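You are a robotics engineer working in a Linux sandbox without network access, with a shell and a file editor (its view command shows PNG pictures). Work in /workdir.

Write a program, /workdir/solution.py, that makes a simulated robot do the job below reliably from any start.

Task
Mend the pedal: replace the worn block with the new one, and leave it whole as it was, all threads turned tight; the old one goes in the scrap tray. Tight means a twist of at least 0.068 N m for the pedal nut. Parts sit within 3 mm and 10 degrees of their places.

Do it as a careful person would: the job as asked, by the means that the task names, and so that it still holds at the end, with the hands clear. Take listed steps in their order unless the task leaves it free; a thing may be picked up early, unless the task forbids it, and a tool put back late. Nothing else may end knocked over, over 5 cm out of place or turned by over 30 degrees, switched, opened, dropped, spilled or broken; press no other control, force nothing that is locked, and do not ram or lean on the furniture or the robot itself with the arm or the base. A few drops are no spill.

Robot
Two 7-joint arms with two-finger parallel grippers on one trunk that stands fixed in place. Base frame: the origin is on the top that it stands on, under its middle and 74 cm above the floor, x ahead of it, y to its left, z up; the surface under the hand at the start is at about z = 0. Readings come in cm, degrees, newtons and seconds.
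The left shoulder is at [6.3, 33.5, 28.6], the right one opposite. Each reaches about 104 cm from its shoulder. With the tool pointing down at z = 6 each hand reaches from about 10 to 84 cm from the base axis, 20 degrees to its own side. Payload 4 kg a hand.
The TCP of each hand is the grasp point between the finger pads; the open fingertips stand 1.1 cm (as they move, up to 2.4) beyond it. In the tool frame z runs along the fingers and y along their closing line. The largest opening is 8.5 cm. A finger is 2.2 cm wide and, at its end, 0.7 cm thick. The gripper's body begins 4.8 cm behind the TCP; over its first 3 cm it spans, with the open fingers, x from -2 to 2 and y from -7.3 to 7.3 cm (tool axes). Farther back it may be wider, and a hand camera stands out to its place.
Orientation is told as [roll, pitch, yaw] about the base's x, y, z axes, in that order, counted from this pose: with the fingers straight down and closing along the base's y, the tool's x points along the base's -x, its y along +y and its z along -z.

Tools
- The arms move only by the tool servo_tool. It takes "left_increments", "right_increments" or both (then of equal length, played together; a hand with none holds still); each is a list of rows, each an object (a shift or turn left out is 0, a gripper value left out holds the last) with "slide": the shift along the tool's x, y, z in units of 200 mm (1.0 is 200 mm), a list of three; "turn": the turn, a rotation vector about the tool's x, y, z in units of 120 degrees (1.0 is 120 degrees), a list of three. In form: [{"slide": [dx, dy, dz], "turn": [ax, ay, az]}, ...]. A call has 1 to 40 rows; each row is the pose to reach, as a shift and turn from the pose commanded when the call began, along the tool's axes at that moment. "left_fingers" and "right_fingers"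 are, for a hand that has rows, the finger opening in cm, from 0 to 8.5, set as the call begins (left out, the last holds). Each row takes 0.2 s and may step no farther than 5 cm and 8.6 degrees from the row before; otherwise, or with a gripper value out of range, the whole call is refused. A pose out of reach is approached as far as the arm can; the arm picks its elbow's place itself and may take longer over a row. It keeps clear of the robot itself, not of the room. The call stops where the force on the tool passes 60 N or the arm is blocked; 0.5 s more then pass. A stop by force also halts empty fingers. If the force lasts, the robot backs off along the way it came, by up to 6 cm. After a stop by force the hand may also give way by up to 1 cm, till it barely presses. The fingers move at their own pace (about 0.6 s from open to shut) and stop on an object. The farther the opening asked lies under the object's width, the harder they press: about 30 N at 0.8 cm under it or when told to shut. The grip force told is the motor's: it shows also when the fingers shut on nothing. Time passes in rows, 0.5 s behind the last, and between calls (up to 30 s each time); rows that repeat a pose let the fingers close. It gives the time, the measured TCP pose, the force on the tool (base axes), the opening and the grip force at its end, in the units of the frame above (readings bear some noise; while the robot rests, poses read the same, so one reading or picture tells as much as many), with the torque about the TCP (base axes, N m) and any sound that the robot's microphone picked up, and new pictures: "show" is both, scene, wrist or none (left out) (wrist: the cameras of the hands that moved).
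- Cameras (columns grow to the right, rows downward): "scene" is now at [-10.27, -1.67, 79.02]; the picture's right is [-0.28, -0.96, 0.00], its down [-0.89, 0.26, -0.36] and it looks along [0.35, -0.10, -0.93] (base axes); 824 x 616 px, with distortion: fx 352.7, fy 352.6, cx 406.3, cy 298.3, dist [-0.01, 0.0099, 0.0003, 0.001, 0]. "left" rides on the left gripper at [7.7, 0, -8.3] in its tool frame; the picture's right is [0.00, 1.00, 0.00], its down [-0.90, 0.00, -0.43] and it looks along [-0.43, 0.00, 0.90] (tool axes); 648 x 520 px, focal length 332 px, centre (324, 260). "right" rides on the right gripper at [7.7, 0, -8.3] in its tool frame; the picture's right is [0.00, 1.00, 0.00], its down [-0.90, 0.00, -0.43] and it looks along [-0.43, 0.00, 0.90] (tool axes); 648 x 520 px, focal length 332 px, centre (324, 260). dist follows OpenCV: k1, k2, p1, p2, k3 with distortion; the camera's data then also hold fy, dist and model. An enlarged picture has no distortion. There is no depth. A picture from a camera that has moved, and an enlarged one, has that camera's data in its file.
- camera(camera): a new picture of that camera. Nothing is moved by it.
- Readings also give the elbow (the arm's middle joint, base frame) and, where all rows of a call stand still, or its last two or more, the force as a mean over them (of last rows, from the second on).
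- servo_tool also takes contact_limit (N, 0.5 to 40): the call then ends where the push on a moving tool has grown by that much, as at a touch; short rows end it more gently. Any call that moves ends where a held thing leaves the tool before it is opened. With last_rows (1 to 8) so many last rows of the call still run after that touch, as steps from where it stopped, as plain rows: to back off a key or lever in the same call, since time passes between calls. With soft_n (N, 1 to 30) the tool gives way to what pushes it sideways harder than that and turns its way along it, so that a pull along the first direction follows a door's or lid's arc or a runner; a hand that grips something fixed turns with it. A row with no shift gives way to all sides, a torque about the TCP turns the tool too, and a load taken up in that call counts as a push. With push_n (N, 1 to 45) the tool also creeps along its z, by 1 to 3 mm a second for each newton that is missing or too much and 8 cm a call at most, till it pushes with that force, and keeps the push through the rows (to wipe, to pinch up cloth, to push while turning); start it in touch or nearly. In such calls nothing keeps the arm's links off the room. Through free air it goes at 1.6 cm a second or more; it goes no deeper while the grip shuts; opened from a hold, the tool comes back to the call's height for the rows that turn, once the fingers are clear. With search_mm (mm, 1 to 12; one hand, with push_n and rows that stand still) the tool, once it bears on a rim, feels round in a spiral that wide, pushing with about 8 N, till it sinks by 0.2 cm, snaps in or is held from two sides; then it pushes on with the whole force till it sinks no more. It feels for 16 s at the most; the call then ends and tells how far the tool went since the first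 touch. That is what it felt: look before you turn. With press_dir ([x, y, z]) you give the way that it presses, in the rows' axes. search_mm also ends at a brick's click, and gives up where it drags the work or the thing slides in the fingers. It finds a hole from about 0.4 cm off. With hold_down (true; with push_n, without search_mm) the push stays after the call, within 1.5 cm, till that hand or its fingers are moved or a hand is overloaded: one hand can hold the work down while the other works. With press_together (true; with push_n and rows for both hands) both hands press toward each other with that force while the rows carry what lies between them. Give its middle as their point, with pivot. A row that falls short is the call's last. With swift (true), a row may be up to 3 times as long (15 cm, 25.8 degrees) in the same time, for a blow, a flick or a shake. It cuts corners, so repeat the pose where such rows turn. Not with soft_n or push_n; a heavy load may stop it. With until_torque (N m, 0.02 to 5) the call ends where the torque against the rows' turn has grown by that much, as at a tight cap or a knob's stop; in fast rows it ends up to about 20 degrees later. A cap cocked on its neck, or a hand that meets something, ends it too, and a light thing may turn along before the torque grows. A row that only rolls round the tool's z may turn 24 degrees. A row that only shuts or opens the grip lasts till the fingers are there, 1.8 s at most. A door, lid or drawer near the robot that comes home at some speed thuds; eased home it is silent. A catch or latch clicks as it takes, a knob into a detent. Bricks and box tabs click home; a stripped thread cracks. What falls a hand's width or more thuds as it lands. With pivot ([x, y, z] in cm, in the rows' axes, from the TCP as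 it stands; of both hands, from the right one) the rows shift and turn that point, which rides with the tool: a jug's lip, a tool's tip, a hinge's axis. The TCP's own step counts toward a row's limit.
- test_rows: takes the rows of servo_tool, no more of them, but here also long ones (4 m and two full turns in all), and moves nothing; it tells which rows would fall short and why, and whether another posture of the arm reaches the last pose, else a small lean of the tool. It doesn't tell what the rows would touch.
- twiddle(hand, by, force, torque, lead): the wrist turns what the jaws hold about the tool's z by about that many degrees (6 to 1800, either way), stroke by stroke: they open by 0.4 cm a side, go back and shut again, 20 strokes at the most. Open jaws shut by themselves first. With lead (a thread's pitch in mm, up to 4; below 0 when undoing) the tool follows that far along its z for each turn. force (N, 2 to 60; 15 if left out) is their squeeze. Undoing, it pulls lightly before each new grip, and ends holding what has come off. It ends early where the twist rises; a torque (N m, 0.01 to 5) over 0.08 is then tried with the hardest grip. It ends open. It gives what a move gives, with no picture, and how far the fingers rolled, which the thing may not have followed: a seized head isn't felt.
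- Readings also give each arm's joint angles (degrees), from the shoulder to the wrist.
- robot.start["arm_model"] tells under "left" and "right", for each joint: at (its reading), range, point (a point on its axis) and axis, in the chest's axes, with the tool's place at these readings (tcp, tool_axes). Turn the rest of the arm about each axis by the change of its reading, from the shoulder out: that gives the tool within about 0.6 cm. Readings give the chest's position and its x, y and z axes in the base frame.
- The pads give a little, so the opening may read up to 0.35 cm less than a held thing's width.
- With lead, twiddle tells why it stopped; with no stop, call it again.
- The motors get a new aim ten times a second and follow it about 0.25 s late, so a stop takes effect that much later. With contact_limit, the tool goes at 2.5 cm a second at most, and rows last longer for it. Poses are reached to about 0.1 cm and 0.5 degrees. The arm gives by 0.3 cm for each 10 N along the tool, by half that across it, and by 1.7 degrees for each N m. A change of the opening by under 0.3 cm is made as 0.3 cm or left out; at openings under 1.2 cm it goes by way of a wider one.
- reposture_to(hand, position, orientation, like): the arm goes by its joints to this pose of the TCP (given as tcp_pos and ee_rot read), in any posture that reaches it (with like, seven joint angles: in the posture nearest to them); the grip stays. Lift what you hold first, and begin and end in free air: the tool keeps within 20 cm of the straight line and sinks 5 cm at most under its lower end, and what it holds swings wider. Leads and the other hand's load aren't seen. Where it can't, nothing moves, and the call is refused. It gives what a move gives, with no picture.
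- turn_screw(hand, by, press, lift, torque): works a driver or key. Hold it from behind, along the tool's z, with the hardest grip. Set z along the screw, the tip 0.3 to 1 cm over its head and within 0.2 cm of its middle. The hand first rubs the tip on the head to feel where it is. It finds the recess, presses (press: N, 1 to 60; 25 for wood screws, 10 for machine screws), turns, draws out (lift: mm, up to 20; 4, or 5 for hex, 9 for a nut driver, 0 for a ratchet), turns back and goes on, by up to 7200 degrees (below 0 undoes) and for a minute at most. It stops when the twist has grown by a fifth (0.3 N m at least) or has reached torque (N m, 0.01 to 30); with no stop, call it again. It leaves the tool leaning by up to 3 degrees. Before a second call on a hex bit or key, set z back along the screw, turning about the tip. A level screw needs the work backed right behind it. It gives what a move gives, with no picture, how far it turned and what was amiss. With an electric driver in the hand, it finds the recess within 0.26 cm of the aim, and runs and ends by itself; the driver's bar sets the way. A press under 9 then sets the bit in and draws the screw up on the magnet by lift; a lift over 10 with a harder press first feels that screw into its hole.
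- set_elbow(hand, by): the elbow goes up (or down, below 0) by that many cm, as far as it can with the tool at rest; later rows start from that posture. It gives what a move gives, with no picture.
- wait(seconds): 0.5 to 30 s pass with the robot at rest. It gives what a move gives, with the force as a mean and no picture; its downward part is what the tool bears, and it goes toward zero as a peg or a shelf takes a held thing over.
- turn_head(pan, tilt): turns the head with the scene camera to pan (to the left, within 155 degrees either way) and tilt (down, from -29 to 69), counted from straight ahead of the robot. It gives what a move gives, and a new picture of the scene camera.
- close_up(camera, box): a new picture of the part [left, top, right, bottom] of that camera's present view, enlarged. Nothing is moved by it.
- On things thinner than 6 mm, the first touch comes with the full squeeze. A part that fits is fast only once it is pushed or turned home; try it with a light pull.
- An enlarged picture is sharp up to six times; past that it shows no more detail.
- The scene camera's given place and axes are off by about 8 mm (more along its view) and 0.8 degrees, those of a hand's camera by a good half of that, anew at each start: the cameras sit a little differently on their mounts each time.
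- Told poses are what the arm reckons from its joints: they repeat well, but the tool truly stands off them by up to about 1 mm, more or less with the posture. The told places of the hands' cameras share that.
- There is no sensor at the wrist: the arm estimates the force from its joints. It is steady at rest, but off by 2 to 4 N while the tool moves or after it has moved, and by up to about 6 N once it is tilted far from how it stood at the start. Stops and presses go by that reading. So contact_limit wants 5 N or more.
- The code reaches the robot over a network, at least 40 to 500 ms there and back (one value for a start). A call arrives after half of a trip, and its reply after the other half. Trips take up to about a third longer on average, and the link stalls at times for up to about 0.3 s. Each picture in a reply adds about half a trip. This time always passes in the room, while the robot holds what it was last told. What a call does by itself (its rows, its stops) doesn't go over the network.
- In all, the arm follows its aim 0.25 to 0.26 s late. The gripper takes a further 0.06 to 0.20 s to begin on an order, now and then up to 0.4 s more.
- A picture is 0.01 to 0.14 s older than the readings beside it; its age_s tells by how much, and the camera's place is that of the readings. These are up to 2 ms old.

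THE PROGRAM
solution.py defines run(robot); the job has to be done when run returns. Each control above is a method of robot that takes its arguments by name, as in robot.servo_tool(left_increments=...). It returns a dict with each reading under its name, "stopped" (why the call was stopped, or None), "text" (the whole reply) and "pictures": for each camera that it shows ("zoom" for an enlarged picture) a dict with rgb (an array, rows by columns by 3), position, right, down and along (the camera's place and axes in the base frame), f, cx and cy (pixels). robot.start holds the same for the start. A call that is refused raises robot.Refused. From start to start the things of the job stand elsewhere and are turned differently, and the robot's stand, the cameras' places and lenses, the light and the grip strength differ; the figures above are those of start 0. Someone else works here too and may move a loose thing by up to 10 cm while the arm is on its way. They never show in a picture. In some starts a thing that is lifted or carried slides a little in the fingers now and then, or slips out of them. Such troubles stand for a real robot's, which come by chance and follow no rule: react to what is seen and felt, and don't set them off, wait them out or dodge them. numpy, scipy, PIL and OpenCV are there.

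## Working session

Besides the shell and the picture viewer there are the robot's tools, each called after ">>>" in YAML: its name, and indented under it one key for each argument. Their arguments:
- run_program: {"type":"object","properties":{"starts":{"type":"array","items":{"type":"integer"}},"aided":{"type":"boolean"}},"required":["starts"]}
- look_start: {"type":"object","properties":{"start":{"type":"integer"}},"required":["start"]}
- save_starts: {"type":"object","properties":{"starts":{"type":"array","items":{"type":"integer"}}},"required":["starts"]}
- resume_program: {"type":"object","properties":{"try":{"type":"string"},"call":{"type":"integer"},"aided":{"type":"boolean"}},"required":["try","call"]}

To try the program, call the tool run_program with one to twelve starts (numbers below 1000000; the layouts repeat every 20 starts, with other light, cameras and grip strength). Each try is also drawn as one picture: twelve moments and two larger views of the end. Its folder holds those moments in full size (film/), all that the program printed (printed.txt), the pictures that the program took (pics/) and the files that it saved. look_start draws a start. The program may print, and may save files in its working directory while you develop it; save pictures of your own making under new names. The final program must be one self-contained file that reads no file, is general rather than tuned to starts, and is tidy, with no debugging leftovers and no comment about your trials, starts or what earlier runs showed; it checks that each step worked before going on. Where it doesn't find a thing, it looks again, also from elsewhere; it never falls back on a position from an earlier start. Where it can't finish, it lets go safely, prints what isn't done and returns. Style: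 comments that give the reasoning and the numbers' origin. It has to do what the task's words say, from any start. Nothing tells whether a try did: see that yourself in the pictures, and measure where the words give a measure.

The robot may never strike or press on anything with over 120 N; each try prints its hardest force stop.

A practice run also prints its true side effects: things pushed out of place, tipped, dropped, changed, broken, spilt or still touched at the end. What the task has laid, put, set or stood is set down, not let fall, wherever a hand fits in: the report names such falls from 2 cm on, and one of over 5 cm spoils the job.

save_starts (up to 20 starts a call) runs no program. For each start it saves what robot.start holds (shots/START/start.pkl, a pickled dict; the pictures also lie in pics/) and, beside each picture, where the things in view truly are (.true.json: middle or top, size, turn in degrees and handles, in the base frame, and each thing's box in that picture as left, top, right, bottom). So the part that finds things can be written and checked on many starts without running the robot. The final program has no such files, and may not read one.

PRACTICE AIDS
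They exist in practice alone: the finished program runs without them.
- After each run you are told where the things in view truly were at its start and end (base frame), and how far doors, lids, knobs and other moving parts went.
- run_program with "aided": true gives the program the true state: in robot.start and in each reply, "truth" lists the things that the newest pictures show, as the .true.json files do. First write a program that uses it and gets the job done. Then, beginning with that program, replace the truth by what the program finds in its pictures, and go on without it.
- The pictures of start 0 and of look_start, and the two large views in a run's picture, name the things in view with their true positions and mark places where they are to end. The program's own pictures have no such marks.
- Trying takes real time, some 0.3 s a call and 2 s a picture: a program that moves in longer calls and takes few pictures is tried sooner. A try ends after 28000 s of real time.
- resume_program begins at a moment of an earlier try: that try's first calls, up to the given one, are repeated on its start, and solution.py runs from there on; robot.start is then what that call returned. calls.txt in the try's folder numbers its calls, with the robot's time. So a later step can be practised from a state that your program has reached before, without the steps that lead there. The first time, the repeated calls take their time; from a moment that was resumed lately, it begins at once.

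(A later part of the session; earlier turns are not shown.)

```bash
cd /workdir && cat src/c_hand.py devlib.py build.py
```

```text
# --------------------------------------------------------------------------------------- the hand

DOWN = np.diag([-1.0, 1.0, -1.0])
SHOULDER = np.array([6.3, -33.5, 28.6])
LEFT_SHOULDER = SHOULDER * (1, -1, 1)
WRIST = 31.0            # from the TCP back to where the wrist's axes meet (arm_model)
UPPER_ARM, FOREARM = 42.1, 31.4
TOUCH = 5               # N; the least that the force estimate of a moving arm can tell


def tool_pose(state):
    """A state is x, y, z, yaw and a tilt about the closing line, which always stays level."""
    return pose(state[:3], turn('z', state[3]) @ DOWN @ turn('y', state[4]))


def middle_yaw(place):
    """The yaw that puts the last joint in the middle of its range, while the elbow is up."""
    return heading(place[:2] - SHOULDER[:2]) - 180


def tool_state(T, about):
    yaw = nearest(heading(T[:3, 1]) - 90, about, 360)
    return np.array([*T[:3, 3], yaw, np.degrees(np.arctan2(T[2, 0], -T[2, 2]))])


def wrist_distance(state):
    return np.linalg.norm(put(tool_pose(state), (0, 0, -WRIST)) - SHOULDER)


def in_reach(state, leeway=0):
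    """The elbow's range lets the wrist be 24.3 to 73.5 from the shoulder; some is kept in hand."""
    wrist = put(tool_pose(state), (0, 0, -WRIST))
    return 27 - leeway < wrist_distance(state) < 72.5 + leeway and abs(state[3] - middle_yaw(wrist)) < 155


def tip(opening):
    """How far the fingertips stand beyond the TCP: they swing on links 5.7 long."""
    return np.sqrt(5.715 ** 2 - (opening / 2 - 0.5) ** 2) - 3.29


def finger_boxes(opening):
    """Pads, links and palm, as ranges along the tool's axes."""
    half, end = opening / 2, tip(opening)
    boxes = [((-2, 2), (-7.4, 7.4), (-7, -4.6))]
    for side in (-1, 1):
        boxes.append(((-1.1, 1.1), sorted((side * half, side * (half + 1.4))), (end - 4, end)))
        boxes.append(((-2, 2), sorted((side * half, side * (half + 3.1))), (-6, end - 3.7)))
    return boxes


# The camera with its counterweight, the gripper's body and the wrist.
HOUSING_BOXES = [((-5.6, 9.8), (-1.8, 1.8), (-13, -7.8)), ((-3.8, 3.8), (-3.8, 3.8), (-13, -8)),
                 ((-5, 8), (-5, 5), (-31, -13))]


def hand_corners(opening):
    return np.vstack([box(*ranges) for ranges in finger_boxes(opening) + HOUSING_BOXES])


def clearance(state, opening, points):
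    """The least distance from these points to the hand."""
    local = put(np.linalg.inv(tool_pose(state)), points)
    gaps = []
    for ranges in finger_boxes(opening) + HOUSING_BOXES:
        low, high = np.array(ranges, float).T
        gaps.append(np.linalg.norm(np.maximum(np.maximum(low - local, local - high), 0), axis=1).min())
    return min(gaps)


class Hand:
    """One arm: its latest readings and the ways to move it."""

    def __init__(self, robot, side):
        self.robot, self.side = robot, side
        self.read(robot.start)

    def read(self, reply):
        self.reply, side = reply, self.side
        self.place = np.array(reply[side + '_tcp_pos'], float)
        self.pose = pose(self.place, turn('xyz', reply[side + '_ee_rot']) @ DOWN)
        # Yaw is counted through whole turns; the last joint tells which turn it is in.
        self.joints = reply[side + '_joint angles']
        self.state = tool_state(self.pose, middle_yaw(self.place) + self.joints[6])
        self.yaw, self.tilt = self.state[3:]
        self.width = reply[side + '_gripper_width']
        self.force = np.array(reply.get(side + '_mean force', reply[side + '_wrist_force']), float)
        self.twist = reply[side + '_ft_torque'][2]
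        DEV.reply(reply)  #dev

    def increments(self, rows):
        """(shift, turn) rows in the tool's axes, in the robot's units."""
        return {self.side + '_increments': [
            {'slide': [float(v) / 20 for v in shift], 'turn': [float(v) / 120 for v in spin]}
            for shift, spin in rows]}

    def play(self, rows, fingers=None, **options):
        """Tells whether the call was stopped."""
        if fingers is not None:
            options[self.side + '_fingers'] = float(fingers)
        DEV.before(self, rows, options)  #dev
        self.read(self.robot.servo_tool(**self.increments(rows), **options))
        stop = self.reply['stopped'] or ''
        if stop and 'as much as was asked' not in stop: print('   STOP', stop)  #dev
        if 'heard' in self.reply['text']: print('   HEARD', [l for l in self.reply['text'].split('\n') if 'heard' in l])  #dev
        if 'left the tool' in stop:
            raise Dropped('a part slipped out of the fingers')
        return bool(stop)

    def path(self, states, pace, swing):
        """Straight lines through these states, in steps of at most pace cm and swing degrees."""
        path = [self.state]
        for state in states:
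            change = state - path[-1]
            count = max(np.linalg.norm(change[:3]) / pace, np.linalg.norm(change[3:]) / swing, 1)
            path += list(np.linspace(path[-1], state, int(np.ceil(count)) + 1)[1:])
        return path

    def rows_for(self, path):
        rows, spin = [], np.zeros(3)
        for state in path:
            T = np.linalg.inv(self.pose) @ tool_pose(state)
            short = Rotation.from_matrix(T[:3, :3]).as_rotvec(degrees=True)
            long = short * (1 - 360 / max(np.linalg.norm(short), 1))    # the same turn, the other way
            spin = long if np.linalg.norm(long - spin) < np.linalg.norm(short - spin) - 90 else short
            rows.append((T[:3, 3], spin))
        return rows

    def can_follow(self, states):
        """Asks the robot, which also knows where its own body is in the way."""
        text = self.robot.test_rows(**self.increments(self.rows_for(self.path(states, 20, 40)[1:])))['text']
        if 'every row is in reach' not in text: print('   unreachable', np.round(states[-1], 1), text[28:150])  #dev
        return 'every row is in reach' in text

    def follow(self, states, pace=3.0, fingers=None, **options):
        """Goes through these states, by pace cm a row; tells whether it was stopped."""
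        path = self.path(states, pace, 7.5)
        # The arm takes up a new aim only once it is 0.1 cm off, and solves big steps roughly:
        # a last row of about 0.4 cm brings it home best.
        last = path[-1] - path[-2]
        size = max(np.linalg.norm(last[:3]) / 0.4, np.linalg.norm(last[3:]) / 2)
        if size > 2:
            path.insert(-1, path[-1] - last / size)
        return any(self.play(self.rows_for(path[first:first + 40]), fingers, **options)
                   for first in range(1, len(path), 40))

    def move(self, *states, **options):
        """Like follow, but the hand has to get there."""
        stopped = self.follow(states, **options)
        miss = self.state - states[-1]
        if stopped or np.linalg.norm(miss[:3]) > 0.6 or np.linalg.norm(miss[3:]) > 3:
            DEV.say('SHORT of %s' % np.round(states[-1], 1)); print([l for l in self.reply['text'].split('\n') if not l.startswith(('left_', 'right_', 'chest', 'head', 'clock'))])  #dev
            raise Failed('the arm did not get where it was sent')

    def rise(self, by, **options):
        self.move(self.state + (0, 0, by, 0, 0), **options)

    def feel(self, z, pace=0.12, limit=TOUCH, over=None):
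        """Goes straight up or down to a height, or till something is felt; tells whether it was.

        The stop comes 0.25 s late: at 0.12 cm a row that adds 0.15 cm, or 5 N."""
        state = np.array(self.state if over is None else over)
        state[2] = z
        return self.follow([state], pace, contact_limit=limit)

    def grip(self, opening):
        self.play([((0, 0, 0), (0, 0, 0))] * 2, opening)

    def roll(self, by, rise=0.0, fingers=None, pace=15, **options):
        """Turns about the fingers' axis (counter-clockwise from above) from the commanded pose.

        That pose, unlike the measured one, isn't bent by what the fingers hold, so the axis
        stays put from stroke to stroke.  The fingers move first, in two rows that stand still."""
        shares = list(np.linspace(0, 1, int(np.ceil(abs(by) / pace)) + 1)[1:])
        shares = [0, 0] * (fingers is not None) + shares[:-1] + [1 - min(0.5, 2 / abs(by)), 1]
        return self.play([((0, 0, -rise * s), (0, 0, -by * s)) for s in shares], fingers, **options)

    def rest(self):
        self.read(self.robot.wait(seconds=0.5))

    def raise_elbow(self):
        """Rolling the tool lets the elbow wander; high up it is clear of everything."""
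        line = put(self.pose, (0, 0, -WRIST)) - SHOULDER
        length = np.linalg.norm(line)
        along = (length ** 2 + UPPER_ARM ** 2 - FOREARM ** 2) / (2 * length)
        out = np.sqrt(max(UPPER_ARM ** 2 - along ** 2, 0))
        top = SHOULDER[2] + (along * line[2] + out * np.linalg.norm(line[:2])) / length
        lack = top - self.reply[self.side + '_elbow'][2]
        if lack > 5:
            self.read(self.robot.set_elbow(hand=self.side, by=float(lack)))
            DEV.say('elbow raised by %.1f' % lack)  #dev


    def untangle(self):
        """Turns the shoulder to face the hand; with its back to it, the first joint runs out."""
        bearing = middle_yaw(self.place) + 180
        if abs(self.joints[0] - bearing) > 80:
            # On its way the hand may sink by 5 cm; from 42 cm it still clears the leaflet.
            self.rise(max(42 - self.place[2], 0.5))
            like = [bearing, 15, 0, 80, 0, 85, np.clip(self.yaw - middle_yaw(self.place), -170, 170)]
            self.read(self.robot.reposture_to(hand=self.side, position=self.place.tolist(),
                                              orientation=self.reply[self.side + '_ee_rot'],
                                              like=[float(angle) for angle in like]))
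            DEV.say('untangled %s' % self.joints)  #dev
import numpy as np, cv2, pickle
class _Dev:
    def __init__(s): s.n=0; s.job=None; s.save=True; s.truth={}; s.quiet=False
    def name(s,kind):
        for k,v in s.g.items():
            if v is kind: return k
        return 'kind'
    def overlay(s,view,kind,T):
        put=s.g['put']
        im=view.rgb.astype(np.uint8).copy()
        im[view.hidden>0.5]=(im[view.hidden>0.5]*0.75+[0,0,50]).astype(np.uint8)
        for o in kind.outlines:
            cv2.polylines(im,[cv2.convexHull((view.project(put(T,o.points))*16).astype(np.int32))],True,(0,255,0),1,cv2.LINE_AA,4)
        e=view.edges(kind,T,3);e=e[e[:,6]>0]
        px=view.project(put(T,e[:,:3]))-view.misses(e,T)[:,None]*e[:,3:5]
        for g in px: cv2.circle(im,tuple((g*16).astype(int)),18,(255,0,255),-1,cv2.LINE_AA,4)
        return im
    def fit(s,views,kind,r):
        if s.quiet: return
        s.n+=1;T=r.pose
        tilt=np.degrees(np.arccos(np.clip(T[2,2],-1,1)))
        print('      fit#%d %s q %.2f seen %.2f at %s yaw %.1f tilt %.1f'%(s.n,s.name(kind),r.quality,r.seen,np.round(T[:3,3],2),np.degrees(np.arctan2(T[1,0],T[0,0])),tilt))
        if s.save:
            cv2.imwrite('f%03d_%s.jpg'%(s.n,s.name(kind)),s.overlay(views[-1],kind,T)[...,::-1],[1,80])
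    def reply(s,rep):
        for t in rep.get('truth') or []:
            if t['name'] in('ped scrap',):continue
            s.truth.setdefault(t['name'],{})
        s.last=rep.get('truth') or getattr(s,'last',[])
    def tr(s,*names):
        return ' | '.join('%s %s y%d t%d'%(t['name'],t['centre'],t['yaw'],t['tilt']) for t in getattr(s,'last',[]) if 'centre' in t and any(n in t['name'] for n in names))
    def say(s,tag,*names):
        h=s.job.hand;r=h.reply
        print('[%6.1f] %s: p %s yaw %.1f tilt %.1f w %.2f F %s el %s  %s'%(r['clock'],tag,np.round(h.place,2),h.yaw,h.tilt,h.width,np.round(h.force,1),r['right_elbow'],s.tr(*names)))
DEV=_Dev();DEV.g=globals()
def _got(s,rep): s.reply(rep); return rep
def _keep(s,pic):
    s.k=getattr(s,'k',0)+1;j=s.job
    pickle.dump(dict(pic={k:v for k,v in pic.items() if k!='rgb'},jpg=cv2.imencode('.png',pic['rgb'])[1],tool=j.hand.pose,w=j.hand.width,mount=j.mount.copy(),cast=j.cast,pedal=j.pedal.copy(),held=j.held,in_hand=j.in_hand,lying=dict(j.lying),truth=getattr(s,'last',[]),fit=s.n+1),open('k%03d_f%03d.pkl'%(s.k,s.n+1),'wb'))
def _rel(s,tool,T):
    L=np.linalg.inv(tool)@T;R=L[:3,:3]@np.diag([-1,1,-1.])
    return '%s rot %s'%(np.round(L[:3,3],2),np.round(Rotation.from_matrix(R).as_euler('ZYX',degrees=True)[::-1],1))
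def _bare(s,view,pixels,marks):
    im=s.g['sample'](view.rgb,pixels).astype(np.uint8);im2=im.copy();im2[marks]=im2[marks]//2+np.uint8([100,0,100])
    s.b=getattr(s,'b',0)+1;cv2.imwrite('bare%d.png'%s.b,cv2.resize(np.vstack([im,im2])[...,::-1],None,fx=2,fy=2))
def _fail(s):
    import traceback;print(traceback.format_exc()[-900:])
    s.reply(s.job.robot.camera(camera='scene'));print(s.tr(''))
_Dev.got=_got;_Dev.keep=_keep;_Dev.rel=_rel;_Dev.bare=_bare;_Dev.fail=_fail

def _reply(s,rep):
    new=rep.get('truth') or []
    if not new: return
    s.last=new;j=s.job
    seen=s.__dict__.setdefault('seen',{});cnt={}
    for t in new:
        if 'centre' not in t: continue
        c=np.array(t['centre']);n=t['name']
        if n=='pedal nut' or (j and j.held and j.held.split()[-1] in n and n!='rubber block'): seen.pop(n,None);continue
        if n in seen and np.linalg.norm(seen[n]-c)>1.0 and 'clock' in rep: print('   MOVED %s %s -> %s y%d t%d at %.1f tcp %s'%(n,seen[n],c,t['yaw'],t['tilt'],rep['clock'],rep.get('right_tcp_pos')))
        seen[n]=c
    if j and j.held and 'right_tcp_pos' in rep:
        key={'cap':'pedal cap'}.get(j.held,'pedal nut' if 'nut' in j.held else j.held)
        c=[t for t in new if t['name']==key]
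        if c:
            t=min(c,key=lambda t:np.linalg.norm(np.array(t['centre'])-j.hand.place))
            L=s.g['put'](np.linalg.inv(j.hand.pose),t['centre'])
            if getattr(s,'grip',(None,))[0]==j.held and (np.linalg.norm(L-s.grip[1])>0.3 or abs(t['tilt']-s.grip[2])>2.5 and abs(j.hand.tilt)<2):
                print('   SLID %s %s t%d -> %s t%d at %.1f (held %.1f s)'%(j.held,np.round(s.grip[1],2),s.grip[2],np.round(L,2),t['tilt'],rep['clock'],rep['clock']-s.t0))
            if getattr(s,'grip',(None,))[0]!=j.held: s.t0=rep['clock']
            s.grip=(j.held,L,t['tilt'])
    elif j and not j.held: s.grip=(None,)
_Dev.reply=_reply
def _fail(s):
    import traceback;print(traceback.format_exc()[-500:])
    s.job.robot.wait(seconds=2);s.reply(s.job.robot.camera(camera='scene'));print(s.tr('block','plate','nut','cap'))
    s.end()
_Dev.fail=_fail

def _end(s): print(' '*1500+'.')
def _held_truth(s):
    j=s.job;key={'cap':'pedal cap'}.get(j.held,'pedal nut' if 'nut' in j.held else j.held)
    c=[t for t in getattr(s,'last',[]) if t['name']==key]
    if not c: return ''
    t=min(c,key=lambda t:np.linalg.norm(np.array(t['centre'])-j.hand.place))
    L=s.g['put'](np.linalg.inv(j.hand.pose),t['centre']);L[2]+=s.g['KINDS'][j.held].height/2
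    return '%s foot~%s t%d (hand tilt %.0f)'%(key,np.round(L,2),t['tilt'],j.hand.tilt)
_Dev.end=_end;_Dev.held_truth=_held_truth;_Dev.before=lambda s,hand,rows,options:None
import sys,glob
final=len(sys.argv)>1 and sys.argv[1]=='final'
src=''.join(open(f).read() for f in sorted(glob.glob('src/*.py')))
out=[]
for l in src.split('\n'):
    if l.endswith('#dev'):
        if not final: out.append(l)
    elif l.endswith('#final'):
        if final: out.append(l[:-6].rstrip())
    else: out.append(l)
s='\n'.join(out)
if not final: s+='\n'+open('devlib.py').read()
if len(sys.argv)>2: s+='\n'+open(sys.argv[2]).read()
compile(s,'solution.py','exec')
open('solution.py','w').write(s)
print('built',len(out),'lines')
```

```bash
cd /workdir && sed -n 1,400p src/d_job.py
```

```text
# ---------------------------------------------------------------------------------------- the job

KINDS = {'cap': CAP, 'first nut': NUT, 'second nut': NUT, 'end plate': PLATE,
         'worn block': WORN, 'new block': BLOCK, 'tray': TRAY}
GOOD_FIT = 0.55         # true fits have most of their rim on edges, false ones under half
NUT_OPENING = 1.7       # clears the nut's corners (1.15), while the fingers clear the axle
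STROKE = 180            # a multiple of 60, so that the next grip meets flats again
LEAD = PITCH * STROKE / 360
TILTS = -30, 59         # with the fingertips on the ground, the housing still clears it by 1.5 cm


def outline_of(points):
    """Points every 0.5 cm round a body's footprint."""
    ring = cv2.convexHull(points[:, :2].astype(np.float32))[:, 0]
    ring = cv2.approxPolyDP(ring, 0.05, True)[:, 0]
    return np.vstack([np.linspace(a, b, int(np.linalg.norm(b - a) / 0.5) + 1, endpoint=False)
                      for a, b in zip(ring, np.roll(ring, -1, 0))])


def walls(points):
    """Points on upright walls round a body, as high as its top."""
    return np.array([(x, y, z) for x, y in outline_of(points) for z in np.arange(points[:, 2].max(), -1, -1.5)])


def turned(T, angles, axis=(0, 0, 1)):
    return [nudged(T, np.concatenate([np.zeros(3), angle * np.array(axis)])) for angle in angles]


def all_yaws(kind, place, tipped):
    if tipped % 180:
        return [resting(kind, place, yaw, tipped) for yaw in range(0, 360, 10)]
    return [resting(kind, place, yaw, tipped) for yaw in range(0, kind.period, 30 if kind is CAP else 10)]


def tipping(kind, T):
    """Which of its ways to lie a part is nearest to."""
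    angle = np.degrees(np.arccos(np.clip(T[2, 2], -1, 1)))
    return min((0, *kind.falls), key=lambda way: abs(way - angle))


def opening_for(kind):
    return kind.width + 1.6


def grasp(kind, T, yaw, tilt):
    """The state that grips a part at T near this yaw, and the part's pose once the jaws square it."""
    yaw = (nearest(heading(T[:3, 0]), yaw, kind.period) if on_end(T) else nearest(heading(T[:3, 2]), yaw, 180))
    tipped = tipping(kind, T)
    if not on_end(T) and kind.height < 5 and turn('z', yaw)[:, 0] @ T[:3, 2] > 0:
        tipped = -tipped                        # only a block's two ends are alike
    ground = ground_under(kind, T)
    T = resting(kind, ground, yaw, tipped)
    height = kind.grip if on_end(T) else kind.width / 2 - 0.5
    # A tilted finger stands on one corner: what is thin has to be taken near that corner.
    slope = max(np.sin(np.radians(abs(tilt))), 1e-6)
    aside = np.clip(1.1 - max(height, 0.2) / slope, 0, 0.7)
    target = np.append(put(T, (0, 0, kind.grip + 0.3))[:2], ground[2] + max(height, (1.1 - aside) * slope))
    state = np.array([0, 0, 0, yaw, tilt], float)
    state[:3] = target - put(tool_pose(state), (-np.sign(tilt) * aside, 0, tip(kind.width)))
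    return state, T


class Job:

    def __init__(self, robot):
        self.robot = robot
        self.hand = Hand(robot, 'right')
        self.lens = View(robot.start['pictures']['right'])  # for aiming enlarged pictures
        self.lens_on_tool = np.linalg.inv(self.hand.pose) @ self.lens.told
        self.mount, self.cast = np.zeros(6), np.zeros(2)    # the camera's errors of pose and colour
        self.pedal = None                                   # its pose
        self.seats = {}                                     # name -> y and height of its foot on the pedal
        self.seated = set()                                 # the names of the parts that are on it
        self.lying = {}                                     # name -> pose, of the loose things
        self.held, self.in_hand = None, None                # a name, and its pose in the tool's frame
        self.marks = np.zeros((0, 2))                       # where else the wood is not bare
        self.leaflet = np.zeros((0, 3))
        DEV.job = self  #dev

    # ------------------------------------------------------------------------------------ looking

    def look(self, points=None, hide=()):
        """A picture from the hand, enlarged to show these points; the fingers are masked."""
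        hand = self.hand
        if points is None:
            picture = DEV.got(self.robot.camera(camera='right'))['pictures']['right']  #dev
            picture = self.robot.camera(camera='right')['pictures']['right']  #final
        else:
            self.lens.told = hand.pose @ self.lens_on_tool
            self.lens.remount(self.mount)
            size = np.array(self.lens.rgb.shape[1::-1])
            pixels = np.clip(self.lens.project(points), 0, size)
            low, high = pixels.min(0) - 10, pixels.max(0) + 10
            half = size / 2 / np.clip((size / (high - low)).min(), 1, 6)
            middle = np.clip((low + high) / 2, half, size - half)
            corners = [int(round(v)) for v in (*(middle - half), *(middle + half))]
            picture = DEV.got(self.robot.close_up(camera='right', box=corners))['pictures']['zoom']  #dev
            picture = self.robot.close_up(camera='right', box=corners)['pictures']['zoom']  #final
        view = View(picture, self.mount, self.cast)
        fingers = [put(hand.pose, box(*ranges)) for ranges in finger_boxes(hand.width)]
        view.hidden = view.cover(fingers + list(hide))
        DEV.keep(picture)  #dev
        return view

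    def on_pedal(self, y, z):
        return put(self.pedal, (0, y, z))

    def pedal_bodies(self):
        return [put(self.pedal, BASE_BODY), put(self.pedal, FRAME_BODY)]

    def loose_bodies(self, *but):
        return [put(T, KINDS[name].body) for name, T in self.lying.items() if name not in but]

    def load(self):
        return [put(self.hand.pose @ self.in_hand, KINDS[self.held].body)] if self.held else []

    def look_alikes(self, name):
        """What may hide a thing or be taken for it.  Red and brass stand out even on the pedal."""
        bodies = self.load() + self.loose_bodies(name, 'tray')
        if KINDS[name] in (CAP, NUT):
            return bodies + [NUT_BODY + self.on_pedal(*self.seats[nut]) for nut in self.seated if KINDS[nut] is NUT]
        return bodies + self.pedal_bodies()[name != 'tray':]

    def find_pedal(self, view):
        """The best fits for a red cap over a blue base that stands on wood, the best first."""
        radius, fits = 1.3 * view.f / (view.camera[2, 3] - PEDAL_TOP), []
        for pixel in blobs(view, 'red', radius, 12):
            x, y, _ = view.at_height(pixel, BOARD_TOP + PEDAL_TOP - 0.5)
            if 5 < x < 70 and abs(y) < 60:
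                poses = turned(pose((x, y, BOARD_TOP)), range(-90, 90, 10))
                start = sweep(view, CAPPED_PEDAL, poses, (1, 1, 0))
                fits.append(fit([view], CAPPED_PEDAL, start, (1, 1, 1, 1, 1, 10)))
        best = max(fits, key=lambda result: result.quality, default=None)
        if best and best.quality > 0.65:
            self.pedal = pose((*best.pose[:2, 3], BOARD_TOP), turn('z', nearest(heading(best.pose[:3, 0]), 0, 180)))
            return True
        return False

    def spot_pedal(self):
        """Finds the pedal to 2 cm with the head."""
        if not self.find_pedal(View(self.robot.start['pictures']['scene'])) and not any(
                self.find_pedal(View(self.robot.turn_head(pan=pan, tilt=tilt)['pictures']['scene']))
                for pan, tilt in ((0, 68), (30, 55), (-30, 55), (0, 40))):
            raise Failed('no pedal is to be seen')

    def park_left_hand(self):
        """Out to the left, and so high that its upper arm leans away from the board."""
        left = Hand(self.robot, 'left')
        goal = np.array([26, max(self.pedal[1, 3] + 48, 46), 50, *left.state[3:]])
        left.follow([goal])
        print('   left parked', left.place, left.joints, left.reply['left_elbow'])  #dev
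        if np.linalg.norm(left.place - goal[:3]) > 3:
            left.read(self.robot.reposture_to(hand='left', position=goal[:3].tolist(), orientation=[0, 0, 0]))
        self.hand.read(left.reply)

    def overview(self, offset=(0, 0), yaw=0):
        """A whole picture from 40 cm over the board, the camera right above the pedal."""
        state = np.array([*(self.pedal[:2, 3] + offset + 6 * turn('z', yaw)[:2, 0]), 33, yaw, 0])
        for _ in range(20):
            if in_reach(state) and np.linalg.norm(state[:2] - LEFT_SHOULDER[:2]) > 20:
                break
            state[:2] += 0.1 * ((30, 0) - state[:2])
        self.travel(state, fingers=None if self.held else 8.5)
        return self.look(hide=self.load())

    def calibrate(self):
        """Finds how the camera really sits on the hand, from four sides of the pedal."""
        view = self.overview()
        if not self.find_pedal(view):
            return False
        around = put(self.pedal, box((-6.5, -5.5, 5.5, 6.5), np.arange(-6, 7), [0]))
        wood = sample(view.log, view.project(around)[None])[0]
        self.cast = np.median(wood[:, :2] - wood[:, 1:], 0) - View.WOOD
        place, yaw = self.pedal[:3, 3], heading(self.pedal[:3, 0])
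        whole = replace(CAPPED_PEDAL, outlines=CAPPED_PEDAL.outlines + [SEATED_PLATE])
        views, edges = [], []
        for side, ahead, z in ((0, 0, 21), (-90, 4, 24), (-180, 0, 21), (-270, 0, 22), (-90, 0, 20)):
            state = np.array([*(place[:2] + ahead * turn('z', yaw + side)[:2, 0]), z, yaw + side, 0])
            if not self.hand.can_follow(self.route(state)):
                continue
            self.travel(state)
            view = self.look(put(self.pedal, PEDAL.body * (1.3, 1.2, 1)))
            T = sweep(view, CAPPED_PEDAL, [self.pedal], (2, 2, 0))
            T = sweep(view, CAPPED_PEDAL, turned(T, (-2, 0, 2)), (0.6, 0.6, 1.2))
            T = fit([view], CAPPED_PEDAL, T, (1, 1, 1, 1, 1, 2)).pose
            result = fit([view], whole, T, (1, 1, 1, 1, 1, 2))
            if result.quality > GOOD_FIT:
                found = view.edges(whole, result.pose, 3)
                views.append(view)
                edges.append(found[found[:, 6] > 0])
        if len(views) < 3:
            return False
        # The pedal stands level at its nominal height; the camera is off by some mm and half a degree.
        spread = np.array([2, 2, 0, 0, 0, 3, 0.6, 0.6, 0.6, 0.6, 0.6, 0.6])

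        def misses(x):
            for each in views:
                each.remount((x * spread)[6:])
            T = nudged(self.pedal, (x * spread)[:6])
            return np.concatenate([each.misses(e, T) for each, e in zip(views, edges)])

        x = solve(misses, 12, 20)
        x += solve(lambda more: misses(x + more), 12, 1)
        print('   cal', np.round(x * spread, 2), 'misses', np.percentile(abs(misses(x)), [50, 85]).round(2), 'cast', self.cast.round(2))  #dev
        if np.percentile(abs(misses(x)), 85) > 3:           # the pedal has been moved meanwhile
            return False
        self.pedal, self.mount = nudged(self.pedal, (x * spread)[:6]), (x * spread)[6:]
        self.tell_worn_block(views)
        return self.touch_pedal()

    def tell_worn_block(self, views):
        """The worn block has faded to grey-brown; the sound one is black."""
        paler = 0
        for view in views:
            across = put(np.linalg.inv(self.pedal), view.camera[:3, 3])[0]
            if abs(across) > 5:
                for side in (-1, 1):
                    face = box([1.2 * np.sign(across)], side * ROD_Y + np.linspace(-0.9, 0.9, 7),
                               BLOCK_SEAT + np.linspace(1, 6, 11))
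                    paler += side * np.median(sample(view.light, view.project(put(self.pedal, face))[None]))
        print('   paler', paler)  #dev
        if abs(paler) < 0.1:
            raise Failed('the worn block cannot be told from the sound one')
        y = np.sign(paler) * ROD_Y
        self.seats = {'cap': (0, PLATE_TOP), 'first nut': (y, PLATE_TOP), 'second nut': (-y, PLATE_TOP),
                      'end plate': (0, PLATE_SEAT), 'worn block': (y, BLOCK_SEAT), 'new block': (y, BLOCK_SEAT)}
        self.seated = set(self.seats) - {'new block'}

    def touch_top(self, y, height):
        """Feels with shut fingers how much higher than thought a place on the pedal is."""
        hand = self.hand
        state = np.array([*self.on_pedal(y, height + tip(0)), hand.yaw, 0])
        hand.move(state + (0, 0, 1.2, 0, 0), fingers=0)
        hand.feel(state[2] - 1.2)
        error = hand.place[2] - state[2]
        DEV.say('touched top, error %.2f' % error)  #dev
        hand.rise(2.5)
        return error

    def touch_pedal(self):
        """A camera that sits higher looks like a pedal that stands lower; a touch tells which."""
        error = self.touch_top(0, PEDAL_TOP)
        if abs(error) > 1:
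            return False
        self.pedal[2, 3] += error
        self.mount[:3] += self.lens_on_tool[:3, :3].T @ (0, 0, -error)
        # The leaflet stands behind the board, which ends 10 cm past the pedal, and leans back by 20 degrees.
        self.leaflet = self.pedal[:3, 3] + [(10 + 0.36 * h, y, h) for h in range(-1, 27) for y in range(-36, 37, 2)]
        return True

    def see_pedal(self):
        """Looks where the pedal's base is now; tells whether it stood where it was thought to."""
        before = self.pedal[:3, 3].copy()
        for span in (0.6, 3, 12):
            if span > 5:
                view = self.overview()
            else:
                view = self.look(put(self.pedal, BASE_BODY * (1 + span / 4, 1 + span / 5, 1)), self.load())
            start = sweep(view, PEDAL, turned(self.pedal, span * np.arange(-4, 5)), (span, span, 0))
            result = fit([view], PEDAL, start, (1, 1, 0, 0, 0, 5))
            print('      pedal truth', DEV.tr('body'))  #dev
            if result.quality > 0.7 and result.seen > 0.2:
                self.pedal = result.pose
                return span < 5 and np.linalg.norm(self.pedal[:3, 3] - before) < 1
        raise Failed('the pedal is out of sight')

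    def upright_tilt(self):
        """The hand's tilt at which the held part stands upright."""
        return nearest(np.degrees(np.arctan2(self.in_hand[0, 2], -self.in_hand[2, 2])), 45, 360)

    def see_held(self):
        """Measures where the part sits in the fingers; tells whether it is held squarely."""
        kind, tool = KINDS[self.held], self.hand.pose
        if self.hand.width < kind.width - 0.5:
            raise Dropped(f'the {self.held} is gone from the fingers')
        expected, axes = tool @ self.in_hand, tool[:3, :3]
        view = self.look(put(expected, box((-0.5, 0.5), [0], (-0.5, 0.2))[:, None] + kind.body * 1.15).reshape(-1, 3))
        # The jaws leave it three ways to move: along them, down and round their closing line.
        spin = 8 if kind is PLATE else 0.5
        start = sweep(view, kind, turned(expected, spin * np.linspace(-1, 1, 9 if kind is PLATE else 1), axes[:, 2]),
                      (0.8, 0, 0), axes)
        firm = fit([view], kind, start, (0.5, 0.05, 0.05, 0.5, 0.3, spin), axes)
        pads = put(tool, (0, 0, tip(kind.width) - 0.5))
        swings = [pose(pads) @ T @ pose(-pads) @ firm.pose for T in turned(np.eye(4), range(-24, 25, 3), axes[:, 1])]
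        loose = fit([view], kind, sweep(view, kind, swings, (0.8, 0, 0.8), axes), (0.5, 0.05, 0.5, 0.5, 8, spin), axes)
        change = np.linalg.inv(firm.pose) @ loose.pose
        slid = loose.quality >= firm.quality and (change[2, 2] < np.cos(np.radians(4)) or abs(change[2, 3]) > 0.25)
        for tag, T in (('before', expected), ('firm', firm.pose), ('loose', loose.pose)): print('      in hand', tag, DEV.rel(tool, T), 'SLIDSEEN' * int(slid and tag == 'loose'))  #dev
        print('      truth', DEV.held_truth())  #dev
        best = loose if slid else firm
        if best.quality > 0.4:
            self.in_hand = np.linalg.inv(tool) @ best.pose
        drop = self.in_hand[2, 3] - tip(kind.width) - kind.grip
        return best.quality > 0.4 and abs(self.upright_tilt()) < 3 and abs(drop) < 0.25 and abs(self.in_hand[0, 3]) < 0.6

    def examine(self, name, place, span, ways):
        """Looks closely at a place for a thing that lies in one of these ways, the likeliest first."""
        kind = KINDS[name]
        poses = [all_yaws(kind, place, way) for way in ways]
        extent = np.vstack([put(T, kind.body) for each in poses for T in each[::3]])
        view = self.look((extent[:, None] + box((-span, span), (-span, span), [0])).reshape(-1, 3), self.look_alikes(name))
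        fits = [fit([view], kind, sweep(view, kind, each, (span, span, 0)), (1, 1, 0.7, 3, 3, 10)) for each in poses]
        print('      truth', DEV.tr(name.split()[-1]))  #dev
        return max((result for result in fits if result.seen > 0.3), default=Fit(None, 0, 0),
                   key=lambda result: result.quality + 0.1 * (result is fits[0]))

    def see(self, name):
        """Looks closely where a thing was; tells whether it is there."""
        kind, T = KINDS[name], self.lying.pop(name)
        ways = sorted((0, *kind.falls), key=lambda way: way != tipping(kind, T))
        result = self.examine(name, ground_under(kind, T), 1.5, ways)
        if result.quality > GOOD_FIT:
            self.lying[name] = result.pose
        return name in self.lying

    def pick_out(self, view, name):
        """Examines what looks like a thing in a whole picture; tells whether it was found."""
        kind, masked, fits = KINDS[name], view.hidden, []
        view.hidden = np.maximum(masked, view.cover(self.look_alikes(name)))
        radius = kind.width / 2 * view.f / (view.camera[2, 3] - self.pedal[2, 3])
        pixels = blobs(view, kind.colour, radius, 30)
        view.hidden = masked
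        for pixel in pixels:
            # A small part may have come to lie on top of the pedal or on its base.
            for level, extent in ((PLATE_TOP, (1.7, 4.6)), (BASE_TOP, (4, 5)), (0, (np.inf, np.inf))):
                place = view.at_height(pixel, self.pedal[2, 3] + level + min(kind.height, 4) / 2)
                place[2] = self.pedal[2, 3] + level
                if (np.all(abs(put(np.linalg.inv(self.pedal), place)[:2]) < extent) and len(fits) < 10
                        and place[0] < self.leaflet[:, 0].min() + 2 and in_reach(np.array([*place[:2], 9, middle_yaw(place), 0]), 6)):
                    span = max(1, np.ptp(kind.body, axis=0).max() / 2.5)
                    fits.append(self.examine(name, place, span, (0, *kind.falls)))
            if fits and fits[-1].quality > 0.85:
                break
        best = max(fits, key=lambda result: result.quality, default=Fit(None, 0, 0))
        if best.quality > GOOD_FIT + 0.1:
            self.lying[name] = best.pose
        return best.quality > GOOD_FIT + 0.1

    def search(self, name):
        """Looks for a thing from above, and from other places if need be; tells whether it was found."""
        self.lying.pop(name, None)
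        return any(self.pick_out(self.overview(offset, yaw), name) for offset, yaw in (
            ((0, 0), 0), ((4, 0), -180), ((0, 14), 0), ((0, -14), 0), ((8, 0), 0), ((-8, 0), -180)))

    def survey(self):
        """Notes where the tray and the new block are, and where else the wood is not bare."""
        view = self.overview()
        for name in {'tray', 'new block'} - self.seated - {self.held}:
            if not (name in self.lying and self.see(name) or self.pick_out(view, name)):
                if not self.search(name):
                    raise Failed(f'the {name} is not to be found')
                view = self.overview()
        xs, ys = np.arange(-16, 14, 0.25), np.arange(-40, 40, 0.25)
        grid = (box(xs, ys, [0]) + self.pedal[:3, 3]).reshape(len(xs), len(ys), 3)
        pixels = view.project(grid)
        light = sample(view.light, pixels)
        marks = abs(light - cv2.medianBlur(light, 5)) > 0.1                               # print
        marks |= cv2.morphologyEx(light, cv2.MORPH_GRADIENT, np.ones((3, 3))) > 0.3       # edges
        marks |= sample(view.colours['wood'], pixels) < 0.2
        marks &= sample(view.cover(self.loose_bodies('tray')), pixels) < 0.5
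        marks |= sample(np.maximum(view.hidden, view.cover(self.pedal_bodies())), pixels, outside=1) > 0.5
        DEV.bare(view, pixels, marks)  #dev
        self.marks = grid[marks][:, :2]

    # ------------------------------------------------------------------------------------- moving

    def hang(self, state):
        """How far the lowest point of the hand and its load is under the TCP."""
        points = hand_corners(self.hand.width)
        if self.held:
            points = np.vstack([points, put(self.in_hand, KINDS[self.held].body)])
        return state[2] - put(tool_pose(state), points)[:, 2].min()

    def route(self, goal):
        """Up, across 2 cm over the pedal, and down.  Far out the arm cannot reach that high."""
        here = self.hand.state
        count = max(np.linalg.norm(goal[:2] - here[:2]) / 8, abs(goal[4] - here[4]) / 20)
        route = [here]
        for state in np.linspace(here, goal, int(count) + 2):
            lowest = state[2]
            state[2] = max(lowest, self.pedal[2, 3] + PEDAL_TOP + 2 + max(self.hang(state), tip(0)))
            while state[2] > lowest and wrist_distance(state) > 72.5:
                state[2] -= 0.5
            if np.abs(state - route[-1]).max() > 0.2 and np.abs(state - goal).max() > 0.2:
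                route.append(state)
        return route[1:] + [goal]

    def travel(self, goal, fingers=None):
        self.hand.untangle()
        self.hand.move(*self.route(goal), fingers=fingers)
        self.hand.raise_elbow()

    def obstacles(self, *but):
        return np.vstack([walls(body) for body in self.pedal_bodies() + self.loose_bodies(*but)] + [self.leaflet])

    # ------------------------------------------------------------------- picking up, setting down

    def best_grasp(self, name, tried):
        """Room for the hand counts most; then an upright hand, or one that can stand the part up."""
```

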